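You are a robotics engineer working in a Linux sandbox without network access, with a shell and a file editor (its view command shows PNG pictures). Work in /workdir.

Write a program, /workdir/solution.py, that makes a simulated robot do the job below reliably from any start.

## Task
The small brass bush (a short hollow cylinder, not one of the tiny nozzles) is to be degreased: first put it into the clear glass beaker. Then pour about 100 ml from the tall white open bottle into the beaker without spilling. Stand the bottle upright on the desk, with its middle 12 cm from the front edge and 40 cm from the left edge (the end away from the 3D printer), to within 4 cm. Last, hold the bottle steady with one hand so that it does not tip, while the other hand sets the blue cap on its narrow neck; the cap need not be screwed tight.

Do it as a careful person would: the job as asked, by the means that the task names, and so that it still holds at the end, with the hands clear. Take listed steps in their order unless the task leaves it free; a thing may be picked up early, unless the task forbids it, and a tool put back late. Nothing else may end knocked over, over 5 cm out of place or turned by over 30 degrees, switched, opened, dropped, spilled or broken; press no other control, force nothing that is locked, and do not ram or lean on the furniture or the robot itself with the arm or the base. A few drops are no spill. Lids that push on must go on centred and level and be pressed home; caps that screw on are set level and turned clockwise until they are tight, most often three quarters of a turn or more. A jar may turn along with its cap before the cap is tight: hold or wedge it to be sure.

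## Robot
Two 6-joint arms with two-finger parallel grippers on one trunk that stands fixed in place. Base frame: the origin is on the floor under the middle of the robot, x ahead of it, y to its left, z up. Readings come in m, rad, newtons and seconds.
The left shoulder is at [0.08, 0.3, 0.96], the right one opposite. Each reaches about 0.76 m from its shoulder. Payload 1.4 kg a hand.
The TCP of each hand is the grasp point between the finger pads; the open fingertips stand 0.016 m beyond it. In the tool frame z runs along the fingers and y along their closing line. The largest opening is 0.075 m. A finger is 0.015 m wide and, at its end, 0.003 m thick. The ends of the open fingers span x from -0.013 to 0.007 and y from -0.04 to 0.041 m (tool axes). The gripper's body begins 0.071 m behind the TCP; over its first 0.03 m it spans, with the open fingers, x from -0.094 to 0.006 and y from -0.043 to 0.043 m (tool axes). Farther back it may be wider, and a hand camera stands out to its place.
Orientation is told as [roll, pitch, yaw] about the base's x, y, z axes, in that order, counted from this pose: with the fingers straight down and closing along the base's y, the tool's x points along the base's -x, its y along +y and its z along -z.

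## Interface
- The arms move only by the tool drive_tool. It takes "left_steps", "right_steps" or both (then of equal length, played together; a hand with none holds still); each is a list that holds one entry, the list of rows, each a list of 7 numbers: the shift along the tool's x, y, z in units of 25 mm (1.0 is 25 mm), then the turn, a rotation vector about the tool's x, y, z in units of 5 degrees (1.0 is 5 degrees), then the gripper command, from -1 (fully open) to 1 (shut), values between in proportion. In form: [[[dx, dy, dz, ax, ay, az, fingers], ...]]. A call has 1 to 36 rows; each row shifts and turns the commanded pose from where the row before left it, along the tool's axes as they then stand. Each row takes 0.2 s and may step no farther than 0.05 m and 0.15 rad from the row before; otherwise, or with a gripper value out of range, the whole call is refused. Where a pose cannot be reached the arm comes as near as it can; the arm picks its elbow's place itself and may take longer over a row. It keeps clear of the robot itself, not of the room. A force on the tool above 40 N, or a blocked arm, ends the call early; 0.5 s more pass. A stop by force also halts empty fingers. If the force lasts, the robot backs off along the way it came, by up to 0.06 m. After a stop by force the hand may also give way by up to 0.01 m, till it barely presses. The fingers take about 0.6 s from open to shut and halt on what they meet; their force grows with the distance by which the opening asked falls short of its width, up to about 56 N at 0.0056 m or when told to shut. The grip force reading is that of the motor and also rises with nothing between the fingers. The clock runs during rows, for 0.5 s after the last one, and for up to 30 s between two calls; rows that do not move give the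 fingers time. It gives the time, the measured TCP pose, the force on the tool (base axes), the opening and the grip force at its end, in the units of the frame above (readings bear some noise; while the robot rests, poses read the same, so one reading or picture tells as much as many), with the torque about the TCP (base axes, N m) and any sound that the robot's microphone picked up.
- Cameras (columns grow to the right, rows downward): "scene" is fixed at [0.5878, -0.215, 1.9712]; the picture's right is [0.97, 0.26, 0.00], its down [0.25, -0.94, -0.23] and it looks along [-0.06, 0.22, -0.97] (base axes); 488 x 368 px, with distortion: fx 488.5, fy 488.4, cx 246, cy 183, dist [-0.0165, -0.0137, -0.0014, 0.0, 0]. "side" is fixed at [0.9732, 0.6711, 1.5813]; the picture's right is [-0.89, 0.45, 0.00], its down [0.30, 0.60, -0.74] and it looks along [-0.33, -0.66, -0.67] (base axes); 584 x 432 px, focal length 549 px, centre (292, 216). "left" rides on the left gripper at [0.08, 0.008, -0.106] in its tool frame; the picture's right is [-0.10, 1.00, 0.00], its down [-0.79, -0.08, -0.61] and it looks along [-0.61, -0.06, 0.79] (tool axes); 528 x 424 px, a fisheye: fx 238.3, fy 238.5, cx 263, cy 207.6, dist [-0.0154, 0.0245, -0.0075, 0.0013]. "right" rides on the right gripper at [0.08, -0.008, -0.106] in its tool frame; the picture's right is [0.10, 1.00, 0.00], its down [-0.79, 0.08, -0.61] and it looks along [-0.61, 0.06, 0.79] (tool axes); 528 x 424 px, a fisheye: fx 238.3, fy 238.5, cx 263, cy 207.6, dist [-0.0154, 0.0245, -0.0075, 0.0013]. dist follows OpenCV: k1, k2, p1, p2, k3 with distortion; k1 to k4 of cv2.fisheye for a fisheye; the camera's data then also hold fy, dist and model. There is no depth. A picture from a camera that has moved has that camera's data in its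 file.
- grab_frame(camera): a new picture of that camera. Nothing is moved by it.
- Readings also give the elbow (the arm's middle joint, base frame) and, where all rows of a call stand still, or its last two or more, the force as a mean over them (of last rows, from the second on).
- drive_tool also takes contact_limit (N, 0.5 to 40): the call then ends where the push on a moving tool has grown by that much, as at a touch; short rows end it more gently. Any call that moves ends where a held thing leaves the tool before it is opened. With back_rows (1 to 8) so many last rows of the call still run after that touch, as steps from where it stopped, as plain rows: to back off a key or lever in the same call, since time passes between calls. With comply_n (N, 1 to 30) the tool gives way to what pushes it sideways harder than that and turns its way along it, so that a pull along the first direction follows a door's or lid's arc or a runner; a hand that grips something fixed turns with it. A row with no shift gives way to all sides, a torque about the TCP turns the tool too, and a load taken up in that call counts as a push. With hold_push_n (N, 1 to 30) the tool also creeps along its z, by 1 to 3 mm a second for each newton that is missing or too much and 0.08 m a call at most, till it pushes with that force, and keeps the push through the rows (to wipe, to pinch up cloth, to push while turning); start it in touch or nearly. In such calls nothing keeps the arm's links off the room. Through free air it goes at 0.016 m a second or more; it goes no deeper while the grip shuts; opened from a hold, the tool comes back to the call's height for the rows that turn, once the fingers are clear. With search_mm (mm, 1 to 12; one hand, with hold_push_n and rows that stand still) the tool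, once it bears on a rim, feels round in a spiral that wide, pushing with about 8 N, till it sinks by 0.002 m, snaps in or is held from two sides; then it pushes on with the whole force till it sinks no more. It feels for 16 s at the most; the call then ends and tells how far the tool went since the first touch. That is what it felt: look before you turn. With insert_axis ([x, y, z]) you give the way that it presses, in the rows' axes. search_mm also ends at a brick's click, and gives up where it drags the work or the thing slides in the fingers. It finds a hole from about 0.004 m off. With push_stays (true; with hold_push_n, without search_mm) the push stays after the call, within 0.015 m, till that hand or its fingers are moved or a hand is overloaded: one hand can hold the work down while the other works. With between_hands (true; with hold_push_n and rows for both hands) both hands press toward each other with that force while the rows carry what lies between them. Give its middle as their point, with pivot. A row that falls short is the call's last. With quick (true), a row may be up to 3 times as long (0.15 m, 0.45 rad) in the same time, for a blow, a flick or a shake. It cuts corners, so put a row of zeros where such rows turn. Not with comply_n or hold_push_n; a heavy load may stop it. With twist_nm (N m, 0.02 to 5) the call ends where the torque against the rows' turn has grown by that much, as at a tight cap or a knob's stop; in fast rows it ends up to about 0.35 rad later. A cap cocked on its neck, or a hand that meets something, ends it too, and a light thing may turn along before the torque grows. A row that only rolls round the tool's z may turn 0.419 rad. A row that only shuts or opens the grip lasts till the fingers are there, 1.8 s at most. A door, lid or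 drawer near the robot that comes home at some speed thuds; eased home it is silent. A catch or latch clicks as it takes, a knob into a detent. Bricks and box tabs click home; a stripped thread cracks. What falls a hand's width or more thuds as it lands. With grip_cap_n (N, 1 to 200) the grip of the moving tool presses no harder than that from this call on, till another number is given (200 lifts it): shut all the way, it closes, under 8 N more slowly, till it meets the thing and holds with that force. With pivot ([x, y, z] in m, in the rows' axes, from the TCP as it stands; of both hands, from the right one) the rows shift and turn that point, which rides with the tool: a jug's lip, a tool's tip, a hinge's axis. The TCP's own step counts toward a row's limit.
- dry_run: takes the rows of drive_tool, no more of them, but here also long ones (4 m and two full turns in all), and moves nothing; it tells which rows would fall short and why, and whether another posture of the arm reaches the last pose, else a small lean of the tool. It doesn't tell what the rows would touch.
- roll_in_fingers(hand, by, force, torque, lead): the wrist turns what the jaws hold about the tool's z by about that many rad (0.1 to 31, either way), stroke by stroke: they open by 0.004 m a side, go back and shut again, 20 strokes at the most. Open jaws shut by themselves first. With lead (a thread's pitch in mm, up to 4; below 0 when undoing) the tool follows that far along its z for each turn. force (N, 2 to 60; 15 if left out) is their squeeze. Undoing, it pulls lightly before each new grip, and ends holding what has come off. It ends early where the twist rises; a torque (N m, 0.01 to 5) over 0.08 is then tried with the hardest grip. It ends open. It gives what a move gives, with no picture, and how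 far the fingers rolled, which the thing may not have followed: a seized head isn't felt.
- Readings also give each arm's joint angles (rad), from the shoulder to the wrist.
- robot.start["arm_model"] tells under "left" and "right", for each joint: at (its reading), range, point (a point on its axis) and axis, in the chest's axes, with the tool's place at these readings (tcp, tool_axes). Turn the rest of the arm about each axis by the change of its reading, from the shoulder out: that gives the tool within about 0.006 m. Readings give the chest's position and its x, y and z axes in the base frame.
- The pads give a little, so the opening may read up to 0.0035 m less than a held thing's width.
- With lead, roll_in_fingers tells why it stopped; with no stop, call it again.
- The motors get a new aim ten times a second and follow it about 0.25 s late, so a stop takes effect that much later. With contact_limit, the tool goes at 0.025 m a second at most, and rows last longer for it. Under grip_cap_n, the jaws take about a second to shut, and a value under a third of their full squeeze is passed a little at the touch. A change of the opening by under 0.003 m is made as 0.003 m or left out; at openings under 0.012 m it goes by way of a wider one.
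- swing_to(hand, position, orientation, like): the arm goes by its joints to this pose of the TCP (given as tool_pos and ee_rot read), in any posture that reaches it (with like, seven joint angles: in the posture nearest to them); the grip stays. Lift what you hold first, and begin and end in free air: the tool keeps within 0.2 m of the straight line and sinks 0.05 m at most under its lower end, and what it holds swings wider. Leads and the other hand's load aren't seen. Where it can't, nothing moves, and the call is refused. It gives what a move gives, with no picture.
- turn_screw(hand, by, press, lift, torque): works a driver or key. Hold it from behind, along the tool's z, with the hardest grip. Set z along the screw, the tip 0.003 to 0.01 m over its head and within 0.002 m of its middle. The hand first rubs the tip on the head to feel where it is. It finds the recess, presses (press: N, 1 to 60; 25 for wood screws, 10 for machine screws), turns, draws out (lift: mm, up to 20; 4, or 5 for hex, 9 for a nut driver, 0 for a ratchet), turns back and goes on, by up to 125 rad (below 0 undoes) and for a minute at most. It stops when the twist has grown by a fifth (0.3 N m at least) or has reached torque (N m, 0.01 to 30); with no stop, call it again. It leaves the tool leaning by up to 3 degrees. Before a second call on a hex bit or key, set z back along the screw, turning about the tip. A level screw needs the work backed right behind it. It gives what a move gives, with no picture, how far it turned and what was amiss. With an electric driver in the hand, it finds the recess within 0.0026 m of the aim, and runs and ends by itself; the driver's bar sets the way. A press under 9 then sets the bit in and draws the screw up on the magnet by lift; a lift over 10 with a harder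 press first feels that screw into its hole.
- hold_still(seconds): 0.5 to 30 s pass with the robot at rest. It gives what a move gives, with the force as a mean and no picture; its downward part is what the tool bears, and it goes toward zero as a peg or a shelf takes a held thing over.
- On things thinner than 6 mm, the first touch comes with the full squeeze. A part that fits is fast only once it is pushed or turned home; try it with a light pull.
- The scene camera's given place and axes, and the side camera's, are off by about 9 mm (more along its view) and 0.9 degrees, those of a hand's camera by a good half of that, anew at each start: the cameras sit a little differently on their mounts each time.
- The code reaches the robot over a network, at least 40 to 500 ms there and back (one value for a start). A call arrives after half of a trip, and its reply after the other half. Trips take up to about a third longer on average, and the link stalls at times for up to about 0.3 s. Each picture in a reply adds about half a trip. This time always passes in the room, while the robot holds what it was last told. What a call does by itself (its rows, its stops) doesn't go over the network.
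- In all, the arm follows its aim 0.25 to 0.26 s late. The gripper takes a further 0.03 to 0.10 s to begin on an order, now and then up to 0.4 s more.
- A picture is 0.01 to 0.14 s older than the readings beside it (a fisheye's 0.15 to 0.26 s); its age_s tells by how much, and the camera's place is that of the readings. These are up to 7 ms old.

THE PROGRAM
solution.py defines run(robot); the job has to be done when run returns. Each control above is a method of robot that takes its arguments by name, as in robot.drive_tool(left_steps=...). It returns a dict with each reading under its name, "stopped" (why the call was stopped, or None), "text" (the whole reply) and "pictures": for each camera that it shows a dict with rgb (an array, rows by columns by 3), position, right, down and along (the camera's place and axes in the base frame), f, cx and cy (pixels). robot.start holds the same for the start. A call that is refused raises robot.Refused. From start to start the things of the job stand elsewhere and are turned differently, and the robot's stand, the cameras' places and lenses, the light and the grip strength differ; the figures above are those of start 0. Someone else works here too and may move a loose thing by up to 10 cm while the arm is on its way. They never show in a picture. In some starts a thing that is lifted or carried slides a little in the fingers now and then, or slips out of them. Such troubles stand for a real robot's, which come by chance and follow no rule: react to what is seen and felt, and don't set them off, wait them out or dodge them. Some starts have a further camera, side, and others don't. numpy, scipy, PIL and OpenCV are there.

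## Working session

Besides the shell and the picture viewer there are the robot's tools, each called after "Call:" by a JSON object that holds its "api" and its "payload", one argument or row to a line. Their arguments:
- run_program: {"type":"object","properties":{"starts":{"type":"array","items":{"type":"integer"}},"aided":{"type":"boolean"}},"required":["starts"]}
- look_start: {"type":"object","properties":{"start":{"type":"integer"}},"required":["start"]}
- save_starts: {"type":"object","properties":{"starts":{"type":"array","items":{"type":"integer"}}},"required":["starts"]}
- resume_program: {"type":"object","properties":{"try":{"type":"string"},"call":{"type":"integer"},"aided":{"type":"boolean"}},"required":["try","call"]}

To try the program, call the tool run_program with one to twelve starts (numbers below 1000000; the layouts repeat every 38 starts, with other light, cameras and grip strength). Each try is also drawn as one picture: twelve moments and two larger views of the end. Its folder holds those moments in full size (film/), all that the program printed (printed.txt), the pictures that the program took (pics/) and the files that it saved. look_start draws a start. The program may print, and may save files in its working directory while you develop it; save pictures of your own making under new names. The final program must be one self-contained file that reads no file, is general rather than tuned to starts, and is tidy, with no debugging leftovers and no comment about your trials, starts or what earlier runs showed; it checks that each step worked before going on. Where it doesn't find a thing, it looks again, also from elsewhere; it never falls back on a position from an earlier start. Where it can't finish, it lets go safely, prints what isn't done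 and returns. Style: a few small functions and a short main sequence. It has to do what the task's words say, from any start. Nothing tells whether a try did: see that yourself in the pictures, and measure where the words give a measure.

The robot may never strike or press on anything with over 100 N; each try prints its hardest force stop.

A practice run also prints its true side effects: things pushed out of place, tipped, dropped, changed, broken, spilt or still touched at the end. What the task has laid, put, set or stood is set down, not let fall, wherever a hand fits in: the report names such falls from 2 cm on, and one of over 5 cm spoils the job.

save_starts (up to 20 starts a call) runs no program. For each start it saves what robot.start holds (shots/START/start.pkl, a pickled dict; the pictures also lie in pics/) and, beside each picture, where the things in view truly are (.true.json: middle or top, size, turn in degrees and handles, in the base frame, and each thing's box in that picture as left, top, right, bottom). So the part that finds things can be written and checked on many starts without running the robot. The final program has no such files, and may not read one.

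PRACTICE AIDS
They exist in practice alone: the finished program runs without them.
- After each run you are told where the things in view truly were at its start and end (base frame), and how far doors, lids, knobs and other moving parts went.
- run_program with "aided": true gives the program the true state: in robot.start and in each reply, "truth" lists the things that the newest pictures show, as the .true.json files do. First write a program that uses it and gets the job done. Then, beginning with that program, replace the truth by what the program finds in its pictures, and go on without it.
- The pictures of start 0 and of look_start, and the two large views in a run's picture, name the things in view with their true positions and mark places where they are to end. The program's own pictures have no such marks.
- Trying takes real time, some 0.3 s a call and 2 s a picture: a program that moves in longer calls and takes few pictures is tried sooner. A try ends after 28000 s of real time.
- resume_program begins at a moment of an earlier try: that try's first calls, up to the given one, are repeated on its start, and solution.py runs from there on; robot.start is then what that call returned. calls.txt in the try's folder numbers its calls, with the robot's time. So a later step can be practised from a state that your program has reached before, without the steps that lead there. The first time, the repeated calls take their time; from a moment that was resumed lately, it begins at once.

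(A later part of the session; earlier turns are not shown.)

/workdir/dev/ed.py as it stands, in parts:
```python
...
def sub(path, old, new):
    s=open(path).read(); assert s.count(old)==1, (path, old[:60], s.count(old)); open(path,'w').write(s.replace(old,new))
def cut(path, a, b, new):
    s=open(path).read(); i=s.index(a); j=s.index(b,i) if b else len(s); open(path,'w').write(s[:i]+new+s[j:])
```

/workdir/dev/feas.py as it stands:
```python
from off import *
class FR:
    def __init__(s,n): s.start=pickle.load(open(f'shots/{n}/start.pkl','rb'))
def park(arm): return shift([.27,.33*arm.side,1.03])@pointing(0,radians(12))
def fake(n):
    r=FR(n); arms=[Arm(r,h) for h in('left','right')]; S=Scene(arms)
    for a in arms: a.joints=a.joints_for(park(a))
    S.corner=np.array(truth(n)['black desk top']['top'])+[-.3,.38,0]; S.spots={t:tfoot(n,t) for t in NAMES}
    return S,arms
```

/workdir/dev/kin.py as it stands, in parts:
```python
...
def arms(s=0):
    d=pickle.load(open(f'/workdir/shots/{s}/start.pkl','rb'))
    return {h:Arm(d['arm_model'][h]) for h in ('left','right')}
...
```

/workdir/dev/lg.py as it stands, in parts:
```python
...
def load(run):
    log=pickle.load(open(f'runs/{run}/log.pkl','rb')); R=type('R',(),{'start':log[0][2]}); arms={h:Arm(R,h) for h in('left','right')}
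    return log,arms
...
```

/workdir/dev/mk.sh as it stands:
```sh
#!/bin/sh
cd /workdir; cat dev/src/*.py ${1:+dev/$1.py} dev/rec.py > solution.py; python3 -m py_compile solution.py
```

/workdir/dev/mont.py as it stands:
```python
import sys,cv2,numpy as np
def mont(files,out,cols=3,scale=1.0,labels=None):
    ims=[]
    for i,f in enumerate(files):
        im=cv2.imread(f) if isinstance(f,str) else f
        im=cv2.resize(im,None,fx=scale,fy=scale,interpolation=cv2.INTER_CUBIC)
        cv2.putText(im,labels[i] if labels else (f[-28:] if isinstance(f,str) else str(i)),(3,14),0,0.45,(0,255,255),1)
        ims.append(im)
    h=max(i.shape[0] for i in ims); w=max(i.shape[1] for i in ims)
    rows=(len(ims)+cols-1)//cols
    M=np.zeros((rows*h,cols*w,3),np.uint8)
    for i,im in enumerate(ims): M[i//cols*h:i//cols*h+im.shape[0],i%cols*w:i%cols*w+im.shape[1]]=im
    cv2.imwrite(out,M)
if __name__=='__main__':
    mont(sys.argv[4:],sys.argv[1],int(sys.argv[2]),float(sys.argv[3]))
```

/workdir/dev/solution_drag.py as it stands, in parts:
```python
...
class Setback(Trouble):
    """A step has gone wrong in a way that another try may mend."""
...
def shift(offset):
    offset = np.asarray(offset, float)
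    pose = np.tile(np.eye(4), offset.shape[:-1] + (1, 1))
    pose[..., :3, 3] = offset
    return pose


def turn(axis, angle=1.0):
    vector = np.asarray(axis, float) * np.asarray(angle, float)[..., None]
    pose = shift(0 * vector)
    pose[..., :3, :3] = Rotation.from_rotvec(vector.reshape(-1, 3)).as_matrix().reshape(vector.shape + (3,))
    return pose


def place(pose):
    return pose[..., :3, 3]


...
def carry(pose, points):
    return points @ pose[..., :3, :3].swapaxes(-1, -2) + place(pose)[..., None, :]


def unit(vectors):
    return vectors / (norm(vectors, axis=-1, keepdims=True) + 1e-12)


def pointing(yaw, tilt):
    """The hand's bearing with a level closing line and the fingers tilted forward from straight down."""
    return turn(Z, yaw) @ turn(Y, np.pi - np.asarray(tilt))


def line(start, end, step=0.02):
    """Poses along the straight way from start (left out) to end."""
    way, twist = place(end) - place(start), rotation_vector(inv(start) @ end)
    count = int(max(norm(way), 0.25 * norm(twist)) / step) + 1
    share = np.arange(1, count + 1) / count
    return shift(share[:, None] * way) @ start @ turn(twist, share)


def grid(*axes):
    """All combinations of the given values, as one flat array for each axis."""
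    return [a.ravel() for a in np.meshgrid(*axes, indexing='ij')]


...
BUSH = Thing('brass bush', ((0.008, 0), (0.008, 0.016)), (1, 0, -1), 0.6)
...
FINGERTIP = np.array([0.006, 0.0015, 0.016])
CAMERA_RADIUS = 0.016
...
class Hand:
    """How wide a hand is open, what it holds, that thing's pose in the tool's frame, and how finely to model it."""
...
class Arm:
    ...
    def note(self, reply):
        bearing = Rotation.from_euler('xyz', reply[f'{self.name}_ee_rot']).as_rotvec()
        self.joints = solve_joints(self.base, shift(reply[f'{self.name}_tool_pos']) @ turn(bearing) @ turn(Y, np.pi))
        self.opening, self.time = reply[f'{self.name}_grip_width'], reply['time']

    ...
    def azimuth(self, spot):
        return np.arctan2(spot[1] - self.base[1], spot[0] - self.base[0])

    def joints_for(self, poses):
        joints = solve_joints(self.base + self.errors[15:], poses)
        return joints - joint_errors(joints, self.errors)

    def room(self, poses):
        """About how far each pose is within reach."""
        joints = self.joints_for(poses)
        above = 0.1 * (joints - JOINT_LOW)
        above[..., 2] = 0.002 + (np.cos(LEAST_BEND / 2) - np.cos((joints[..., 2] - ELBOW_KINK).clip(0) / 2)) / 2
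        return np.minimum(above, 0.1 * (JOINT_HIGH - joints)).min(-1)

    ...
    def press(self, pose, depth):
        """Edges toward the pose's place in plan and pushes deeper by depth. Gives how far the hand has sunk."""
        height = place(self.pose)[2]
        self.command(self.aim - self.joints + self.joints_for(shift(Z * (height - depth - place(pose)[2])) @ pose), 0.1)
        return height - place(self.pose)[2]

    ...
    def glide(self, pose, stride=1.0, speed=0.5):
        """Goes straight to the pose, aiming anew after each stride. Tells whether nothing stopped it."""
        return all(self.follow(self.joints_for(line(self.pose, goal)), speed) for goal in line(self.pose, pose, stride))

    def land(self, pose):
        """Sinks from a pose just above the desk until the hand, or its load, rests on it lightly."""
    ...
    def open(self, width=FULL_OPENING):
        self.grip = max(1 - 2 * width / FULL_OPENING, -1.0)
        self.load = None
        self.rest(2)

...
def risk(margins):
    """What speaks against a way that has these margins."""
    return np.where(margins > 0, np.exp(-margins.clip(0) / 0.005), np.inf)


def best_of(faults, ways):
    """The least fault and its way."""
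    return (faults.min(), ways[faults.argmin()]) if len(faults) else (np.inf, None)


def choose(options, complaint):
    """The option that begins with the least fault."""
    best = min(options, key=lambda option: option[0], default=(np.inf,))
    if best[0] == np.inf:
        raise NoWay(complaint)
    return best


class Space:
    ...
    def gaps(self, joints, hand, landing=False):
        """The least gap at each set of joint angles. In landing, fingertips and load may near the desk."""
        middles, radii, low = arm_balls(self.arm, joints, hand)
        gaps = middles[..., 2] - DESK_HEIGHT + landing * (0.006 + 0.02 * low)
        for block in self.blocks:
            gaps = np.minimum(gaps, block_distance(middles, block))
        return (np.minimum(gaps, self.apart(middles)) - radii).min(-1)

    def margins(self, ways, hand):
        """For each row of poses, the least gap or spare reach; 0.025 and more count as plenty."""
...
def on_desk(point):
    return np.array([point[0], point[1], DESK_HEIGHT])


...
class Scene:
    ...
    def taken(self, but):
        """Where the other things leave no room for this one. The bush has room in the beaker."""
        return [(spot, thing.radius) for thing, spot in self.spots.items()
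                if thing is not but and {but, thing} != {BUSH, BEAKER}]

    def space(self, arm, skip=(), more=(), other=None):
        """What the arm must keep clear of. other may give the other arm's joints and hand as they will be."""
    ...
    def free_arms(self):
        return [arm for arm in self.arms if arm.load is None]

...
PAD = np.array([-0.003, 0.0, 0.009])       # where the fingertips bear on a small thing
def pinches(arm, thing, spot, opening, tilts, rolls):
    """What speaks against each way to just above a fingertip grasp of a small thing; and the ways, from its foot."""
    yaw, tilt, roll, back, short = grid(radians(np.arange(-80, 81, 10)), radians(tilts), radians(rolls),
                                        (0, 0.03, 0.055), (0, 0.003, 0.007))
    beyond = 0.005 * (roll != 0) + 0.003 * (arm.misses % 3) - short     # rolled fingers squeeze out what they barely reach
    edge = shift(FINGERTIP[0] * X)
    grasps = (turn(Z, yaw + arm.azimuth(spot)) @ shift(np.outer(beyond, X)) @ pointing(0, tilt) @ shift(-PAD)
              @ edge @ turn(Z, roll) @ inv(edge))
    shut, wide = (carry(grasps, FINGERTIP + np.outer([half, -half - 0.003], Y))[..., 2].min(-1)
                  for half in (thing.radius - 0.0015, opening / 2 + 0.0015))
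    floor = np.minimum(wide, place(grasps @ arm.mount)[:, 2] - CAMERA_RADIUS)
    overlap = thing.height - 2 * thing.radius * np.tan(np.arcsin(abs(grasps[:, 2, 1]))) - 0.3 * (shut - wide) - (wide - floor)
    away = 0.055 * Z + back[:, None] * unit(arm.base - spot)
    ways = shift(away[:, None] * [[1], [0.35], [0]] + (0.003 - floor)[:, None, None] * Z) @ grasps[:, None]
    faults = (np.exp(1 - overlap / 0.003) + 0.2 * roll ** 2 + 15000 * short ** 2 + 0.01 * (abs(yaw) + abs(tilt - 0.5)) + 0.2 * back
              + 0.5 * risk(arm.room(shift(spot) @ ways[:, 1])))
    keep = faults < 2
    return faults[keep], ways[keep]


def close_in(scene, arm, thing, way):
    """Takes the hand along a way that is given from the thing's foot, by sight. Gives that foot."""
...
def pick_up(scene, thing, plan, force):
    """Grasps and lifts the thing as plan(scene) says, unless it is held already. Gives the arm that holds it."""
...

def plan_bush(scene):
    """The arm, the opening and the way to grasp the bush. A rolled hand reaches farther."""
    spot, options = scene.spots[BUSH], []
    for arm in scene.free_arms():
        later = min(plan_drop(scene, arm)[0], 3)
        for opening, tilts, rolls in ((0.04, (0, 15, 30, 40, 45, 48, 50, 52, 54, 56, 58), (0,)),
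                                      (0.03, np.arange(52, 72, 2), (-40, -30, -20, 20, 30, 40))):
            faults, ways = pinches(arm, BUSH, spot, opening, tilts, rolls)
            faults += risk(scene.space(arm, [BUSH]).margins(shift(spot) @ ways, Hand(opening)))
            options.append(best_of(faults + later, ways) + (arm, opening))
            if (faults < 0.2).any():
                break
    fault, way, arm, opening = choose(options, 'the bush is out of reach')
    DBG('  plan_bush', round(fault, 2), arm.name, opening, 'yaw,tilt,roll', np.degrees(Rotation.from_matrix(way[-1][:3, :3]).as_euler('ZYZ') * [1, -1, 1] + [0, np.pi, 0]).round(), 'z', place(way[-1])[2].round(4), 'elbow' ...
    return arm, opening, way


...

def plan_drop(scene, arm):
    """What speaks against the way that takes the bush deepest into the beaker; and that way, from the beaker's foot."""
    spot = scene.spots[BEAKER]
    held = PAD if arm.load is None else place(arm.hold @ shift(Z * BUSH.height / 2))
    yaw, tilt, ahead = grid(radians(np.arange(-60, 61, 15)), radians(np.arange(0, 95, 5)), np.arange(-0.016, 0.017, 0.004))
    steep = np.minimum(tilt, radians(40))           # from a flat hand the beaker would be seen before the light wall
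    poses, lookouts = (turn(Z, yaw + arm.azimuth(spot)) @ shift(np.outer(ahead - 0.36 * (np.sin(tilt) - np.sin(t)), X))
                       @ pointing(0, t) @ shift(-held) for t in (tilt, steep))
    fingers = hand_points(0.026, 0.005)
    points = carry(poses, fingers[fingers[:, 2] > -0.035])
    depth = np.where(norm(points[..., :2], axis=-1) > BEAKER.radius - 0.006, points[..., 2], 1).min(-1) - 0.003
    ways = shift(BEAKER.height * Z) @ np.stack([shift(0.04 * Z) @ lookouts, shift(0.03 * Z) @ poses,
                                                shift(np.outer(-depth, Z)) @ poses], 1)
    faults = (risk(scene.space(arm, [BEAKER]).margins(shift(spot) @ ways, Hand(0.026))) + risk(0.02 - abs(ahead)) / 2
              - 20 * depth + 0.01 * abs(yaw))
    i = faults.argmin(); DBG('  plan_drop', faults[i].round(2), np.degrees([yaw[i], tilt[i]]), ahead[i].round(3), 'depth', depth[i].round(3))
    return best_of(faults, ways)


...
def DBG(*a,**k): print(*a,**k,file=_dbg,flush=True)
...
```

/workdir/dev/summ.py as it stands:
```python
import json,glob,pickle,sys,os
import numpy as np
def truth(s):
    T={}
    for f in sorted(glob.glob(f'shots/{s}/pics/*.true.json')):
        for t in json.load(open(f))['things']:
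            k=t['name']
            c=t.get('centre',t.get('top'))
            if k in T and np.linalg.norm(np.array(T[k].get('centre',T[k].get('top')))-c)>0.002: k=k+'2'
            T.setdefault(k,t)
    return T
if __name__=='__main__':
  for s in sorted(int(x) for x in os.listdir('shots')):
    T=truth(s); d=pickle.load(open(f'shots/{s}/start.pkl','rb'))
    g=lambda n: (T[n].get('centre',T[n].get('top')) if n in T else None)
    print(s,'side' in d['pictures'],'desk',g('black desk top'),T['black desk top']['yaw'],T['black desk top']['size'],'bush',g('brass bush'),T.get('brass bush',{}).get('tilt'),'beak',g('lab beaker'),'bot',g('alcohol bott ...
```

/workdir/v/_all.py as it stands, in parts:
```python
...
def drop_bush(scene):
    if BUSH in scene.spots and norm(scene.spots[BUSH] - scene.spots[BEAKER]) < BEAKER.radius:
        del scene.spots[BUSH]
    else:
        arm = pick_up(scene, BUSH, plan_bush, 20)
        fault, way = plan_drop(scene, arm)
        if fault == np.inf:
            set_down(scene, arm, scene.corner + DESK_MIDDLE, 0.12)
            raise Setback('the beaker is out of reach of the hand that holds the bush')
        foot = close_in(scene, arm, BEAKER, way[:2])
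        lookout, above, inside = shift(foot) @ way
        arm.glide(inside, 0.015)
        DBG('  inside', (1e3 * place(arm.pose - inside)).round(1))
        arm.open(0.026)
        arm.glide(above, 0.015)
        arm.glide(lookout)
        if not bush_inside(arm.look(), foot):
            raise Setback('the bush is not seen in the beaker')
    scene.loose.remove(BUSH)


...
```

```bash
cd /workdir/dev && cat > t49.py <<'E'
# true bush (centre, tilt) against the est. fingertip per call, when the bush moves
from lg import *
np.set_printoptions(formatter={'float':lambda x:'%5.1f'%x},linewidth=220)
run=sys.argv[1]; log,arms=load(run); prev=None; a0,b0=int(sys.argv[2]),int(sys.argv[3])
for i,(n,k,r) in enumerate(log):
    if 'state' in r: E=r['state']['errors']
    if n!='drive_tool': continue
    h='left' if 'left_steps' in k else 'right'; a=arms[h]; a.note(r)
    t={t['name']:t for t in r.get('truth',[])}.get('brass bush')
    if t and a0<=i<=b0:
        a.errors=E[h=='right']; P=a.pose; c=np.array(t['centre']); prev=c if prev is None else prev
        f=unit((prev-a.base)*[1,1,0]); B=np.array([f,np.cross(Z,f),Z]); o=prev*[1,1,0]+.75*Z
        tip=carry(P,np.array([[.006,0,.016]]))[0]
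        print(i,h[0],'tip',1e3*B@(tip-o),'bush',1e3*B@(c-o),t.get('tilt'),'elb %.0f'%np.degrees(a.joints[2]),'w %.0f'%(1e3*a.opening))
E
python3 t49.py 024_start182 54 72 | head -20; python3 t49.py 024_start206 54 70 | head -18;  python3 t49.py 024_start129 54 70 | head -18
```

```text
54 l tip [ -1.9   0.1  27.7] bush [  0.0   0.0   8.0] 0 elb 49 w 0
55 l tip [  3.5   0.3  20.6] bush [  0.0   0.0   8.0] 0 elb 44 w 0
56 l tip [  3.6   0.9  19.9] bush [  0.0   0.0   8.0] 0 elb 44 w 0
57 l tip [  6.6   2.9  18.6] bush [  0.0   0.0   8.0] 0 elb 43 w 0
58 l tip [  6.5   2.8  18.1] bush [  0.0   0.0   8.0] 0 elb 43 w 0
59 l tip [  1.6   1.2  15.9] bush [ -0.3   1.0   8.0] 0 elb 48 w 0
60 l tip [ -8.8   2.6  16.2] bush [-10.4   0.2   8.0] 2 elb 53 w 0
61 l tip [-16.3   2.1  16.4] bush [-17.7   0.3   8.0] 3 elb 57 w 0
62 l tip [-22.7   2.0  16.6] bush [-22.8  -0.1   9.0] 7 elb 61 w 0
63 l tip [-29.8   2.1  16.5] bush [-26.2   1.1  11.0] 28 elb 65 w 0
64 l tip [-37.9   1.9  13.6] bush [-31.3   0.7  11.0] 55 elb 68 w 0
65 l tip [-39.9   2.3  47.8] bush [-35.7   1.6   8.0] 90 elb 70 w 0
66 l tip [-39.9   1.6  47.9] bush [-35.7   1.6   8.0] 90 elb 70 w 30
67 l tip [-40.5   0.8 202.2] bush [-35.7   1.6   8.0] 90 elb 57 w 30
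68 l tip [-525.5  82.9 263.9] bush [-35.7   1.6   8.0] 90 elb 103 w 30
69 l tip [-527.4  82.2 263.9] bush [-35.7   1.6   8.0] 90 elb 103 w 40
70 l tip [-94.3   0.2  74.4] bush [-35.7   1.6   8.0] 90 elb 73 w 40
71 l tip [-94.2   0.1  74.5] bush [-35.7   1.6   8.0] 90 elb 73 w 40
54 l tip [  3.6   0.8  16.8] bush [  0.0   0.0   8.0] 0 elb 45 w 0
55 l tip [  3.7   0.3  16.3] bush [  0.0   0.0   8.0] 0 elb 44 w 0
56 l tip [  2.6  -1.4  17.1] bush [  0.0   0.0   9.0] 8 elb 48 w 0
57 l tip [-10.9   0.7  16.5] bush [ -7.2   0.9  11.0] 44 elb 54 w 0
58 l tip [-22.4   1.3   3.7] bush [ -9.9   4.0   8.0] 90 elb 58 w 0
59 l tip [-24.3   0.4   4.6] bush [ -9.9   4.0   8.0] 90 elb 61 w 0
60 l tip [-29.4   0.2   7.1] bush [ -9.9   4.0   8.0] 90 elb 65 w 0
61 l tip [-36.6  -0.2   6.7] bush [ -9.9   4.0   8.0] 90 elb 68 w 0
62 l tip [-39.6  -0.4  40.7] bush [ -9.9   4.0   8.0] 90 elb 71 w 0
63 l tip [-40.8  -0.4  38.6] bush [ -9.9   4.0   8.0] 90 elb 71 w 30
64 l tip [-43.5  -1.0 211.5] bush [ -9.9   4.0   8.0] 90 elb 60 w 30
65 l tip [-564.6 119.9 264.0] bush [ -9.9   4.0   8.0] 90 elb 104 w 30
66 l tip [-565.4 118.9 263.4] bush [ -9.9   4.0   8.0] 90 elb 104 w 40
67 l tip [-92.3  -0.5  72.7] bush [ -9.9   4.0   8.0] 90 elb 71 w 40
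68 l tip [-92.1  -0.6  72.9] bush [ -9.9   4.0   8.0] 90 elb 71 w 40
70 l tip [-81.5  -0.4  72.9] bush [ -9.9   4.0   8.0] 90 elb 67 w 40
54 l tip [  4.6  -2.4  18.4] bush [  0.0   0.0   8.0] 0 elb 53 w 0
55 l tip [ -1.9  -1.4  15.7] bush [ -4.0  -0.4   8.0] 2 elb 58 w 0
56 l tip [-12.9  -1.2  15.9] bush [-13.0  -0.4   9.0] 9 elb 62 w 0
57 l tip [-21.1  -1.9  15.9] bush [-17.0  -0.8  11.0] 33 elb 66 w 0
58 l tip [-26.4  -2.2  14.7] bush [-20.0  -1.1  11.0] 48 elb 68 w 0
59 l tip [-40.4  -2.6   2.8] bush [-23.1  -0.5   8.0] 90 elb 72 w 0
60 l tip [-41.4  -2.3   2.5] bush [-23.1  -0.5   8.0] 90 elb 75 w 0
61 l tip [-43.5  -2.1  37.5] bush [-23.1  -0.5   8.0] 90 elb 75 w 0
62 l tip [-43.4  -1.7  37.8] bush [-23.1  -0.5   8.0] 90 elb 75 w 30
63 l tip [-45.4  -1.1 190.1] bush [-23.1  -0.5   8.0] 90 elb 61 w 30
64 l tip [-499.6  54.2 265.4] bush [-23.1  -0.5   8.0] 90 elb 104 w 30
65 l tip [-500.4  54.1 265.4] bush [-23.1  -0.5   8.0] 90 elb 104 w 40
66 l tip [-74.0  -1.9  68.2] bush [-23.1  -0.5   8.0] 90 elb 67 w 40
67 l tip [-73.9  -2.1  67.9] bush [-23.1  -0.5   8.0] 90 elb 67 w 40
69 l tip [-74.7  -1.9 207.8] bush [-23.1  -0.5   8.0] 90 elb 40 w 40
70 l tip [-500.0  52.8 265.2] bush [-23.1  -0.5   8.0] 90 elb 105 w 40
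```

```bash
cd /workdir/dev && cat > t50.py <<'E'
# greatest radius for fingertip poses
from feas import *
import off,warnings; warnings.simplefilter('ignore')
S,arms=fake(0); a=arms[0]; S.spots={}; sp=S.space(a); sp.blocks=[]
u=unit(np.array([1,-.3,0])); az=np.arctan2(u[1],u[0])
def best(poses,hand):
    rs=np.arange(.68,.80,.001); out=np.zeros(len(poses))
    for r in rs:
        P=shift(a.base*[1,1,0]+.75*Z+r*u)@turn(Z,az)@poses
        ok=a.room(P)>0.002
        out[ok]=r
    i=np.flatnonzero(out>0); P=shift(a.base*[1,1,0]+.75*Z+out[i,None]*u)@turn(Z,az)@poses[i]
    g=np.full(len(out),-1.); g[i]=sp.gaps(a.joints_for(P),hand,landing=True)-.006
    return out,g
for roll in (0,20,30,45,60,75,90,-45,-90):
    yaw,tilt=grid(radians(np.arange(-30,31,5)),radians(np.arange(50,86,1.)))
    P=turn(Z,yaw)@shift(.016*Z)@pointing(0,tilt)@turn(Z,radians(roll))@shift(-FINGERTIP*[1,0,1])
    r,g=best(P,Hand(0)); r[g<0.002]=0; i=r.argmax(); print('drag roll',roll,'r %.3f'%r[i],np.degrees([yaw[i],tilt[i]]).round(),g[i].round(3))
for roll in (0,20,30,35,40):
    S.spots={BUSH:None}
    for r in np.arange(.75,.68,-.002):
        spot=a.base*[1,1,0]+.75*Z+r*u
        f,w=off.pinches(a,BUSH,spot,.03,np.arange(50,68,1),(roll,))
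        k=(a.room(shift(spot)@w).min(-1)>0.002) if len(w) else np.array([],bool)
        if k.any(): i=np.where(k,f,9).argmin(); print('grasp roll',roll,'r %.3f'%r,'fault %.2f'%f[i],np.degrees(Rotation.from_matrix(w[i,-1][:3,:3]).as_euler('ZYZ')*[1,-1,1]+[0,np.pi,0]).round());
        if k.any() and f[i]<.8: break
E
python3 t50.py 2>&1 | head -60
```

```text
drag roll 0 r 0.721 [  0.0  58.0] 0.003
drag roll 20 r 0.732 [ -5.0  61.0] 0.002
drag roll 30 r 0.739 [-10.0  63.0] 0.003
drag roll 45 r 0.754 [-15.0  68.0] 0.004
drag roll 60 r 0.762 [-15.0  71.0] 0.003
drag roll 75 r 0.763 [-20.0  69.0] 0.002
drag roll 90 r 0.765 [-20.0  68.0] 0.003
drag roll -45 r 0.746 [ 10.0  64.0] 0.003
drag roll -90 r 0.765 [ 15.0  68.0] 0.003
grasp roll 0 r 0.724 fault 1.39 [-17.0  57.0   0.0]
grasp roll 0 r 0.722 fault 1.39 [-17.0  57.0   0.0]
grasp roll 0 r 0.720 fault 0.79 [-17.0  57.0  -0.0]
grasp roll 20 r 0.728 fault 1.90 [-17.0  60.0  20.0]
grasp roll 20 r 0.726 fault 1.28 [-27.0  59.0  20.0]
grasp roll 20 r 0.724 fault 1.01 [-27.0  58.0  20.0]
grasp roll 20 r 0.722 fault 0.68 [-27.0  59.0  20.0]
grasp roll 30 r 0.736 fault 1.80 [-27.0  62.0  30.0]
grasp roll 30 r 0.734 fault 1.26 [-27.0  61.0  30.0]
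grasp roll 30 r 0.732 fault 1.08 [-27.0  60.0  30.0]
grasp roll 30 r 0.730 fault 0.66 [-27.0  61.0  30.0]
grasp roll 35 r 0.740 fault 1.63 [-27.0  63.0  35.0]
grasp roll 35 r 0.738 fault 1.33 [-27.0  62.0  35.0]
grasp roll 35 r 0.736 fault 1.03 [-27.0  63.0  35.0]
grasp roll 35 r 0.734 fault 0.73 [-27.0  62.0  35.0]
grasp roll 40 r 0.744 fault 1.88 [-27.0  64.0  40.0]
grasp roll 40 r 0.742 fault 1.56 [-27.0  65.0  40.0]
grasp roll 40 r 0.740 fault 1.28 [-27.0  64.0  40.0]
grasp roll 40 r 0.738 fault 1.22 [-27.0  63.0  40.0]
grasp roll 40 r 0.736 fault 1.14 [-27.0  64.0  40.0]
grasp roll 40 r 0.734 fault 1.09 [-27.0  63.0  40.0]
grasp roll 40 r 0.732 fault 1.04 [-27.0  62.0  40.0]
grasp roll 40 r 0.730 fault 0.99 [-27.0  61.0  40.0]
grasp roll 40 r 0.728 fault 0.94 [-27.0  60.0  40.0]
grasp roll 40 r 0.726 fault 0.89 [-27.0  59.0  40.0]
grasp roll 40 r 0.724 fault 0.85 [-27.0  58.0  40.0]
grasp roll 40 r 0.722 fault 0.85 [-27.0  58.0  40.0]
grasp roll 40 r 0.720 fault 0.80 [-27.0  57.0  40.0]
grasp roll 40 r 0.718 fault 0.77 [-27.0  56.0  40.0]
```

```bash
cd /workdir && grep -h "plan_drop\|plan_bush" runs/023_start1{52,53,54,55}/dbg.txt | cut -c1-130 | head -20; cat dev/ed.py; cat dev/off.py | head -30
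```

```text
  plan_drop -0.24 [0 15] 0.0 depth 0.013
  plan_drop -0.05 [0 45] 0.004 depth 0.004
  plan_bush 0.03 left 0.03 yaw,tilt,roll [-32 56 20] z 0.0217 elbow [71 54 40]
  plan_drop -0.22 [0 35] 0.0 depth 0.012
  plan_drop -0.18 [0 30] 0.008 depth 0.012
  plan_drop -0.15 [0 35] 0.008 depth 0.01
  plan_bush -0.16 left 0.04 yaw,tilt,roll [-14 40 0] z 0.0191 elbow [62 65 65]
  plan_drop -0.17 [0 30] 0.008 depth 0.011
  plan_drop -0.24 [0 15] 0.0 depth 0.013
  plan_drop -0.24 [0 15] 0.0 depth 0.013
  plan_bush -0.13 left 0.04 yaw,tilt,roll [-23 52 0] z 0.0176 elbow [61 52 44]
  plan_drop -0.29 [0 15] -0.004 depth 0.016
  plan_drop -0.19 [0 20] 0.0 depth 0.012
  plan_drop 0.02 [0 55] 0.004 depth 0.001
  plan_bush -0.15 left 0.04 yaw,tilt,roll [-19 48 -0] z 0.0182 elbow [51 53 53]
  plan_drop -0.23 [0 25] 0.004 depth 0.013
G,V,A,P,S,T,B,C,M=['/workdir/dev/src/'+f for f in ('10_geom.py','20_see.py','25_arm.py','28_plan.py','30_scene.py','40_steps.py','50_bottle.py','60_cap.py','70_main.py')]
def sub(path, old, new):
    s=open(path).read(); assert s.count(old)==1, (path, old[:60], s.count(old)); open(path,'w').write(s.replace(old,new))
def cut(path, a, b, new):
    s=open(path).read(); i=s.index(a); j=s.index(b,i) if b else len(s); open(path,'w').write(s[:i]+new+s[j:])
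# offline helpers: load program parts and logs
import sys,pickle,glob,os,time
os.chdir('/workdir'); sys.path.insert(0,'dev')
_src=''.join(open(f).read() for f in sorted(glob.glob('dev/src/*.py')))
open('v/_all.py','w').write(_src); exec(compile(_src,'v/_all.py','exec'))
DBG=lambda *a,**k:None
from mont import mont
from summ import truth
np.set_printoptions(formatter={'float':lambda x:'%5.1f'%x},linewidth=220)
NAMES={BUSH:'brass bush',BEAKER:'lab beaker',BOTTLE:'alcohol bottle',CAP:'alcohol bottle cap'}
def tfoot(s,th): return np.r_[truth(s%38)[NAMES[th]]['centre'][:2],.75]
def gam(im,g=0.7): return (255*(np.clip(im,0,255)/255.)**g).astype(np.uint8)[...,::-1].copy()
class FakeArm:
    def __init__(s,name,st):
        s.name=name; s.base=np.array([.06,.3 if name=='left' else -.3,.96]); s.errors=np.zeros(18); s.tips=[]
        T=shift(st[name+'_tool_pos'])@turn(Rotation.from_euler('xyz',st[name+'_ee_rot']).as_rotvec())@turn(Y,np.pi)
        s.mount=inv(T)@camera_pose(st['pictures'][name])
def loadviews(run):
    log=pickle.load(open(glob.glob(f'runs/{run}/log.pkl')[0],'rb')); st=log[0][2]
    arms={h:FakeArm(h,st) for h in('left','right')}; V=[]; last=st
    for n,k,r in log:
        if n=='grab_frame': h=k['camera']; V.append(View(arms[h],r['pictures'][h],last[h+'_grip_width']))
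        elif 'left_tool_pos' in r: last=r
    return list(arms.values()),V
def draw(v,items=(),mask=True,z=2):
    im=cv2.resize(gam(v.rgb),None,fx=z,fy=z,interpolation=cv2.INTER_CUBIC)
    if mask:
        c,_=cv2.findContours(np.uint8(v.free>.5),cv2.RETR_LIST,cv2.CHAIN_APPROX_SIMPLE); cv2.polylines(im,[x*z for x in c],True,(255,0,255))
    for th,pose in items:
        for u in silhouette(v,th,pose,8)[1]: cv2.circle(im,np.round((u+.5)*z-.5).astype(int).tolist(),0,(0,0,255))
```

```bash
cd /workdir && python3 - <<'E'
import sys; sys.path.insert(0,'dev')
from ed import *
sub(T,"overlap = thing.height - 2 * thing.radius * np.tan(np.arcsin(abs(grasps[:, 2, 1]))) - 0.3 * (shut - wide) - (wide - floor)",
"overlap = thing.height - 2 * thing.radius * np.tan(np.arcsin(abs(grasps[:, 2, 1]))) - np.maximum(0.3 * (shut - wide), shut - camera)")
sub(T,"    floor = np.minimum(wide, place(grasps @ arm.mount)[:, 2] - CAMERA_RADIUS)\n","    camera = place(grasps @ arm.mount)[:, 2] - CAMERA_RADIUS\n")
sub(T,"(0.003 - floor)[:, None, None]","(0.003 - np.minimum(wide, camera))[:, None, None]")
cut(T,"def plan_bush(scene):","def plan_drop(",'''def bush_grasps(scene, spot):
    """What speaks against the best grasps of a bush at this spot, each with its arm, opening and way."""
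    for arm in scene.free_arms():
        later = min(plan_drop(scene, arm)[0], 3)
        for opening, tilts, rolls in ((0.04, (0, 15, 30, 40, 45, 48, 50, 52, 54, 56, 58), (0,)),
                                      (0.03, np.arange(52, 64, 2), (-30, -20, 20, 30))):    # a rolled hand reaches farther
            faults, ways = pinches(arm, BUSH, spot, opening, tilts, rolls)
            faults += risk(scene.space(arm, [BUSH]).margins(shift(spot) @ ways, Hand(opening)))
            fault, way = best_of(faults + later, ways)
            yield fault, arm, opening, way
            if fault < later + 0.2:
                break


def plan_bush(scene):
    fault, arm, opening, way = choose(bush_grasps(scene, scene.spots[BUSH]), 'the bush is out of reach'); DBG('  plan_bush', round(fault, 2), arm.name, opening, 'yaw,tilt,roll', np.degrees(Rotation.from_matrix(way[-1][:3, :3]).as_euler('ZYZ') * [1, -1, 1] + [0, np.pi, 0]).round(), 'z', place(way[-1])[2].round(4), 'elbow', np.degrees(arm.joints_for(shift(scene.spots[BUSH]) @ way)[:, 2]).round())
    return choose(bush_grasps(scene, scene.spots[BUSH]), 'the bush is out of reach')[1:]


def plan_drag(scene, arm, move):
    """What speaks against the best way to set shut fingers on the bush's top and move it; and that way, from its foot.

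    The hand lies on its side, which reaches farthest, and bears beyond the middle, so that the bush does not topple.
    """
    spot = scene.spots[BUSH]
    yaw, tilt, roll, beyond = grid(radians(np.arange(-60, 61, 10)), radians(np.arange(44, 69, 3)), radians([-90, 90]), (0.002, 0.005))
    touch = (turn(Z, yaw + arm.azimuth(spot)) @ shift((BUSH.height + 0.003) * Z + np.outer(beyond, X))
             @ pointing(0, tilt) @ turn(Z, roll) @ shift([-PAD[0], 0, -FINGERTIP[2]]))
    back = unit(arm.base - spot)
    ways = shift([0.04 * (back + Z), 0.012 * (back + Z), 0.003 * Z, move]) @ touch[:, None]
    faults = risk(scene.space(arm, [BUSH]).margins(shift(spot) @ ways, Hand(0))) + 60 * (0.005 - beyond) + 0.02 * abs(tilt - 1)
    return best_of(faults, ways)


def draw_nearer(scene):
    """Where the bush is hard to grasp, a fingertip first slides it to a better place."""
    def hardship(move):
        return min(grasp[0] for grasp in bush_grasps(scene, spot + move))

    spot = scene.spots[BUSH]
    options = [(min(hardship(0), 3) - 0.4, None, None)]
    for arm in scene.free_arms():
        for move in place(turn(Z, arm.azimuth(spot) + radians([0, 40, -40, 80, -80])) @ shift(-0.045 * X)):
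            if min(option[0] for option in options) > 0 and all(norm(spot + move - s) > r + 0.02 for s, r in scene.taken(BUSH)):
                fault, way = plan_drag(scene, arm, move)
                options.append((fault / 2 + (fault < np.inf and hardship(move)), arm, way))
    _, arm, way = min(options, key=lambda option: option[0])
    DBG('  draw', [round(o[0], 2) for o in options], arm and (arm.name, np.degrees(Rotation.from_matrix(way[-1][:3, :3]).as_euler('ZYZ') * [1, -1, 1] + [0, np.pi, 0]).round(), place(way[-1] - way[-2]).round(3)))
    if arm:
        arm.open(0)
        foot = close_in(scene, arm, BUSH, way[:-1])
        touch, drawn = shift(foot) @ way[-2:]
        arm.land(touch)
        for pose in line(touch, drawn, 0.008):
            arm.press(pose, 0)
            DBG('  drag', (1e3 * place(arm.pose - touch)).round(1))
        scene.spots[BUSH] = on_desk(foot + place(arm.pose - touch))
        arm.glide(shift(0.04 * Z) @ arm.pose)
        raise Setback('the bush had to be drawn nearer')


''')
sub(T,"        arm = pick_up(scene, BUSH, plan_bush, 20)\n","        if BUSH in scene.spots:\n            draw_nearer(scene)\n        arm = pick_up(scene, BUSH, plan_bush, 20)\n")
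E
cat > dev/x21.py <<'E'

# forced drags, bush step only
_bg=bush_grasps; _n=[]; _dn=draw_nearer
def bush_grasps(scene,spot):
    for g in _bg(scene,spot):
        yield (g[0]+(5 if len(_n)<3 and _n and norm(spot-scene.spots[BUSH])<.001 else 0),)+g[1:]
def draw_nearer(scene):
    _n.append(1); _dn(scene)
STEPS=STEPS[:1]
E
sh dev/mk.sh x21 && timeout 500 python3 dev/mock.py 13 2>&1 | tail -5 | cut -c1-200; grep -v "glance\|  at \|land\|pic \|plan_drop" runs/mock_start13/dbg.txt | cut -c1-200 | head -30
```

```text
Setback: the brass bush is not where it was.
Setback: the bush had to be drawn nearer.
Setback: the brass bush is not where it was.
Stopped: the brass bush is not where it was. Not done: put the bush into the beaker.
mock 13 calls 158 pics 30 cpu 77 | bush in False ml 0 goal off 80 seated False held [None, None]
bottle 0.78 cap 1.0 brass bush 1.0 beaker 0.86 [0.247 0.351 0.75] [4, 4]
  draw [2.6, np.float64(-0.18)] ('left', array([-30, 59, 90]), array([-0.042, 0.015, -0.003]))
    watch brass bush 1.0 1.0 [-1.1 1.9 1.3]
  drag [-9 3.5 -20.4]
  drag [-13.9 5.4 -20.7]
  drag [-20.8 8.2 -20.8]
  drag [-27.8 10.9 -20.9]
  drag [-34.8 13.6 -21]
  drag [-41.8 16.4 -21.1]
SETBACK the bush had to be drawn nearer
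  draw [2.6, np.float64(-0.21)] ('left', array([-20, 59, 90]), array([-0.042, 0.015, -0.003]))
    find brass bush 0.01 1.0 [0.036 -0.014 0]
    watch brass bush 1.0 1.0 [38.6 -14 2.7]
  MOVED brass bush [0.039 -0.014 0.003]
SETBACK the brass bush is not where it was
  draw [np.float64(0.26), np.float64(-0.17)] ('left', array([-10, 56, -90]), array([-0.042, 0.015, -0.003]))
    watch brass bush 1.0 1.0 [-2.3 -3.2 2.7]
  drag [-9.1 3.1 -20.3]
  drag [-14.1 4.8 -20.5]
  drag [-21.2 7.2 -20.5]
  drag [-28.3 9.6 -20.5]
  drag [-35.4 12 -20.5]
  drag [-42.5 14.4 -20.5]
SETBACK the bush had to be drawn nearer
  draw [np.float64(-0.57)] None
  plan_bush -0.17 left 0.04 yaw,tilt,roll [-20 50 0] z 0.0179 elbow [46 48 48]
    find brass bush 0.38 1.0 [0.033 -0.01 0]
    watch brass bush 1.0 1.0 [37.5 -10.9 2.6]
  MOVED brass bush [0.037 -0.011 0.003]
SETBACK the brass bush is not where it was
```

Call:
{"api": "run_program", "payload": {
  "starts": [51,63,68,152],
  "aided": true
}}

```text
start 51: the program ran to its end; ended at 335 s after 158 calls; force stops 0; side effects: none; picture: runs/025_start51/film.png
truly, at the start (base frame, m): brass bush middle [0.739, 0.052, 0.758], turned 27.0 degrees; lab beaker middle [0.389, 0.17, 0.797], turned 52.0 degrees; alcohol bottle middle [0.293, -0.072, 0.827], turned 22.0 degrees; black desk top top [0.55, -0.03, 0.75], turned -90.0 degrees; alcohol bottle cap middle [0.429, 0.03, 0.758], turned -90.0 degrees; spray button middle [0.478, -0.34, 0.858], slid to -0.0 (shut 0.0, open 0.004); spray bottle middle [0.478, -0.34, 0.798], turned -142.0 degrees; pennant key tag middle [0.408, 0.258, 0.753], turned -137.0 degrees; printed test tower middle [0.536, -0.288, 0.871], turned -82.0 degrees; pencil middle [0.477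, -0.274, 0.754], turned -108.0 degrees; sticky note middle [0.312, -0.234, 0.754], its own corners [[0.271, -0.2, 0.753], [0.277, -0.275, 0.753], [0.352, -0.269, 0.754], [0.346, -0.194, 0.754]], 100% lying open; sticky note pad middle [0.311, -0.235, 0.751], turned -85.0 degrees; pennant key tag middle [0.5, 0.237, 0.753], turned -142.0 degrees; rubber grommet middle [0.38, 0.473, 0.753], turned 0.0 degrees; head end stop middle [0.505, -0.481, 0.942], slid to -0.0 (shut 0.0, open 0.002); spray cap middle [0.306, -0.478, 0.764], turned -90.0 degrees
truly, at the end (base frame, m): brass bush middle [0.391, 0.169, 0.762], turned 28.0 degrees; lab beaker middle [0.389, 0.17, 0.797], turned 52.0 degrees; alcohol bottle middle [0.293, -0.072, 0.827], turned 22.0 degrees; black desk top top [0.55, -0.03, 0.75], turned -90.0 degrees; alcohol bottle cap middle [0.429, 0.03, 0.758], turned -90.0 degrees; spray button middle [0.478, -0.34, 0.858], slid to -0.0 (shut 0.0, open 0.004); print head lead middle [0.516, -0.459, 1.046]; sticky note middle [0.312, -0.234, 0.754], its own corners [[0.271, -0.2, 0.753], [0.277, -0.275, 0.753], [0.352, -0.269, 0.754], [0.346, -0.194, 0.754]], 100% lying open; sticky note pad middle [0.311, -0.235, 0.751], turned -85.0 degrees; spray cap middle [0.306, -0.478, 0.764], turned -90.0 degrees; spray bottle middle [0.478, -0.34, 0.798], turned -142.0 degrees; printed test tower middle [0.536, -0.288, 0.871], turned -82.0 degrees; print head middle [0.488, -0.528, 0.925], slid to 0.0 (shut 0.0, open 0.17); pennant key tag middle [0.408, 0.258, 0.753], turned -137.0 degrees; rubber grommet middle [0.38, 0.473, 0.753], turned 0.0 degrees; pencil middle [0.477, -0.274, 0.754], turned -108.0 degrees
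truly, parts that move: spray button slides from 0 (shut) to 4 (open) mm: -0 at the start, -0 to -0 on the way, -0 at the end; head end stop slides from 0 (shut) to 2 (open) mm: -0 at the start, -0 to -0 on the way, -0 at the end; print head slides from 0 (shut) to 170 (open) mm: 0 at the start, 0 to 0 on the way, 0 at the end; gantry end stop slides from 0 (shut) to 2 (open) mm: -0 at the start, -0 to -0 on the way, -0 at the end; right box flap turns from 0 (shut) to 255 (open) degrees: 246 at the start, 246 to 246 on the way, 246 at the end; taped box flap turns from 0 (shut) to 255 (open) degrees: 238 at the start, 238 to 238 on the way, 238 at the end
Setback: the bush had to be drawn nearer.
Setback: the brass bush is not where it was.
Setback: the bush had to be drawn nearer.
Setback: the brass bush is not where it was.
The job is done.

start 63: the program ran to its end; ended at 455 s after 201 calls; force stops 0; side effects: none; picture: runs/025_start63/film.png
truly, at the start (base frame, m): brass bush middle [0.77, 0.174, 0.758], turned 84.0 degrees; lab beaker middle [0.678, 0.072, 0.797], turned -10.0 degrees; alcohol bottle middle [0.527, -0.076, 0.827], turned -9.0 degrees; black desk top top [0.75, -0.03, 0.75], turned -90.0 degrees; alcohol bottle cap middle [0.52, 0.077, 0.758], turned -90.0 degrees; sticky note middle [0.512, -0.234, 0.754], its own corners [[0.471, -0.2, 0.753], [0.477, -0.275, 0.753], [0.552, -0.269, 0.754], [0.546, -0.194, 0.754]], 100% lying open; sticky note pad middle [0.511, -0.235, 0.751], turned -85.0 degrees; spray cap middle [0.506, -0.478, 0.764], turned -90.0 degrees; pennant key tag middle [0.608, 0.258, 0.753], turned -137.0 degrees; rubber grommet middle [0.58, 0.473, 0.753], turned 0.0 degrees; spray button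 middle [0.678, -0.34, 0.858], slid to -0.0 (shut 0.0, open 0.004); spray bottle middle [0.678, -0.34, 0.798], turned -142.0 degrees; pencil middle [0.677, -0.274, 0.754], turned -108.0 degrees; pennant key tag middle [0.7, 0.237, 0.753], turned -142.0 degrees; printed test tower middle [0.736, -0.288, 0.871], turned -82.0 degrees; print head middle [0.688, -0.528, 0.925], slid to 0.0 (shut 0.0, open 0.17)
truly, at the end (base frame, m): brass bush middle [0.68, 0.072, 0.762], turned 80.0 degrees; lab beaker middle [0.678, 0.072, 0.797], turned -10.0 degrees; alcohol bottle middle [0.527, -0.076, 0.827], turned -9.0 degrees; black desk top top [0.75, -0.03, 0.75], turned -90.0 degrees; alcohol bottle cap middle [0.52, 0.077, 0.758], turned -90.0 degrees; sticky note middle [0.512, -0.234, 0.754], its own corners [[0.471, -0.2, 0.753], [0.477, -0.275, 0.753], [0.552, -0.269, 0.754], [0.546, -0.194, 0.754]], 100% lying open; spray cap middle [0.506, -0.478, 0.764], turned -90.0 degrees; spray button middle [0.678, -0.34, 0.858], slid to -0.0 (shut 0.0, open 0.004); rubber grommet middle [0.58, 0.473, 0.753], turned 0.0 degrees; pennant key tag middle [0.608, 0.258, 0.753], turned -137.0 degrees
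truly, parts that move: spray button slides from 0 (shut) to 4 (open) mm: -0 at the start, -0 to -0 on the way, -0 at the end; print head slides from 0 (shut) to 170 (open) mm: 0 at the start, 0 to 0 on the way, 0 at the end; gantry end stop slides from 0 (shut) to 2 (open) mm: -0 at the start, -0 to -0 on the way, -0 at the end; right box flap turns from 0 (shut) to 255 (open) degrees: 246 at the start, 246 to 246 on the way, 246 at the end
Setback: the bush had to be drawn nearer.
Setback: the brass bush is not where it was.
Setback: the bush had to be drawn nearer.
Setback: the brass bush is not where it was.
Setback: the bush had to be drawn nearer.
The job is done.

start 68: the program ran to its end; ended at 147 s after 62 calls; force stops 0; side effects: none; picture: runs/025_start68/film.png
truly, at the start (base frame, m): brass bush middle [0.753, 0.109, 0.758], turned -8.0 degrees; lab beaker middle [0.771, 0.014, 0.797], turned 57.0 degrees; alcohol bottle middle [0.451, -0.053, 0.827], turned -155.0 degrees; black desk top top [0.7, -0.03, 0.75], turned -90.0 degrees; alcohol bottle cap middle [0.593, 0.03, 0.758], turned -90.0 degrees; sticky note middle [0.462, -0.234, 0.754], its own corners [[0.421, -0.2, 0.753], [0.427, -0.275, 0.753], [0.502, -0.269, 0.754], [0.496, -0.194, 0.754]], 100% lying open; sticky note pad middle [0.461, -0.235, 0.751], turned -85.0 degrees; pennant key tag middle [0.558, 0.258, 0.753], turned -137.0 degrees; spray cap middle [0.456, -0.478, 0.764], turned -90.0 degrees; spray button middle [0.628, -0.34, 0.858], slid to -0.0 (shut 0.0, open 0.004); spray bottle middle [0.628, -0.34, 0.798], turned -142.0 degrees; rubber grommet middle [0.53, 0.473, 0.753], turned 0.0 degrees; pencil middle [0.627, -0.274, 0.754],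 turned -108.0 degrees; printed test tower middle [0.686, -0.288, 0.871], turned -82.0 degrees; pennant key tag middle [0.65, 0.237, 0.753], turned -142.0 degrees; head end stop middle [0.655, -0.481, 0.942], slid to -0.0 (shut 0.0, open 0.002)
truly, at the end (base frame, m): brass bush middle [0.846, 0.112, 0.758], turned -28.0 degrees; lab beaker middle [0.771, 0.014, 0.797], turned 57.0 degrees; alcohol bottle middle [0.451, -0.053, 0.827], turned -155.0 degrees; black desk top top [0.7, -0.03, 0.75], turned -90.0 degrees; alcohol bottle cap middle [0.593, 0.03, 0.758], turned -90.0 degrees; sticky note middle [0.462, -0.234, 0.754], its own corners [[0.421, -0.2, 0.753], [0.427, -0.275, 0.753], [0.502, -0.269, 0.754], [0.496, -0.194, 0.754]], 100% lying open; sticky note pad middle [0.461, -0.235, 0.751], turned -85.0 degrees; spray cap middle [0.456, -0.478, 0.764], turned -90.0 degrees; spray button middle [0.628, -0.34, 0.858], slid to -0.0 (shut 0.0, open 0.004); rubber grommet middle [0.53, 0.473, 0.753], turned 0.0 degrees; pennant key tag middle [0.558, 0.258, 0.753], turned -137.0 degrees; print head lead middle [0.666, -0.459, 1.046]; head end stop middle [0.655, -0.481, 0.942], slid to -0.0 (shut 0.0, open 0.002); spray bottle middle [0.628, -0.34, 0.798], turned -142.0 degrees; print head middle [0.638, -0.528, 0.925], slid to 0.0 (shut 0.0, open 0.17); printed test tower middle [0.686, -0.288, 0.871], turned -82.0 degrees
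truly, parts that move: spray button slides from 0 (shut) to 4 (open) mm: -0 at the start, -0 to -0 on the way, -0 at the end; head end stop slides from 0 (shut) to 2 (open) mm: -0 at the start, -0 to -0 on the way, -0 at the end; print head slides from 0 (shut) to 170 (open) mm: 0 at the start, 0 to 0 on the way, 0 at the end; gantry end stop slides from 0 (shut) to 2 (open) mm: -0 at the start, -0 to -0 on the way, -0 at the end
Setback: the brass bush is not reached.
Setback: the brass bush is not where it was.
Stopped: the bush is out of reach. Not done: put the bush into the beaker.

start 152: the program ran to its end; ended at 251 s after 129 calls; force stops 0; side effects: none; picture: runs/025_start152/film.png
truly, at the start (base frame, m): brass bush middle [0.754, 0.148, 0.758], turned 34.0 degrees; lab beaker middle [0.525, 0.121, 0.797], turned 68.0 degrees; alcohol bottle middle [0.6, -0.148, 0.827], turned -15.0 degrees; black desk top top [0.75, -0.08, 0.75], turned -90.0 degrees; alcohol bottle cap middle [0.566, -0.02, 0.758], turned -90.0 degrees; sticky note middle [0.512, -0.284, 0.754], its own corners [[0.471, -0.25, 0.753], [0.477, -0.325, 0.753], [0.552, -0.319, 0.754], [0.546, -0.244, 0.754]], 100% lying open; sticky note pad middle [0.511, -0.285, 0.751], turned -85.0 degrees; rubber grommet middle [0.58, 0.423, 0.753], turned 0.0 degrees; pennant key tag middle [0.608, 0.208, 0.753], turned -137.0 degrees; spray cap middle [0.506, -0.528, 0.764], turned -90.0 degrees; spray button middle [0.678, -0.39, 0.858], slid to -0.0 (shut 0.0, open 0.004); spray bottle middle [0.678, -0.39, 0.798], turned -142.0 degrees; pencil middle [0.677, -0.324, 0.754], turned -108.0 degrees; printed test tower middle [0.736, -0.338, 0.871], turned -82.0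 degrees; pennant key tag middle [0.7, 0.187, 0.753], turned -142.0 degrees; nozzle packet middle [0.718, -0.152, 0.757], turned -140.0 degrees
truly, at the end (base frame, m): brass bush middle [0.516, 0.128, 0.762], turned 52.0 degrees; lab beaker middle [0.524, 0.122, 0.797], turned 68.0 degrees; alcohol bottle middle [0.6, -0.148, 0.827], turned -15.0 degrees; black desk top top [0.75, -0.08, 0.75], turned -90.0 degrees; alcohol bottle cap middle [0.566, -0.02, 0.758], turned -90.0 degrees; sticky note middle [0.512, -0.284, 0.754], its own corners [[0.471, -0.25, 0.753], [0.477, -0.325, 0.753], [0.552, -0.319, 0.754], [0.546, -0.244, 0.754]], 100% lying open; sticky note pad middle [0.511, -0.285, 0.751], turned -85.0 degrees; spray cap middle [0.506, -0.528, 0.764], turned -90.0 degrees; rubber grommet middle [0.58, 0.423, 0.753], turned 0.0 degrees
truly, parts that move: spray button slides from 0 (shut) to 4 (open) mm: -0 at the start, -0 to -0 on the way, -0 at the end; head end stop slides from 0 (shut) to 2 (open) mm: -0 at the start, -0 to -0 on the way, -0 at the end; print head slides from 0 (shut) to 170 (open) mm: 0 at the start, 0 to 0 on the way, 0 at the end; gantry end stop slides from 0 (shut) to 2 (open) mm: -0 at the start, -0 to -0 on the way, -0 at the end; right box flap turns from 0 (shut) to 255 (open) degrees: 246 at the start, 246 to 246 on the way, 246 at the end
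Setback: the bush had to be drawn nearer.
Setback: the brass bush is not where it was.
The job is done.
```

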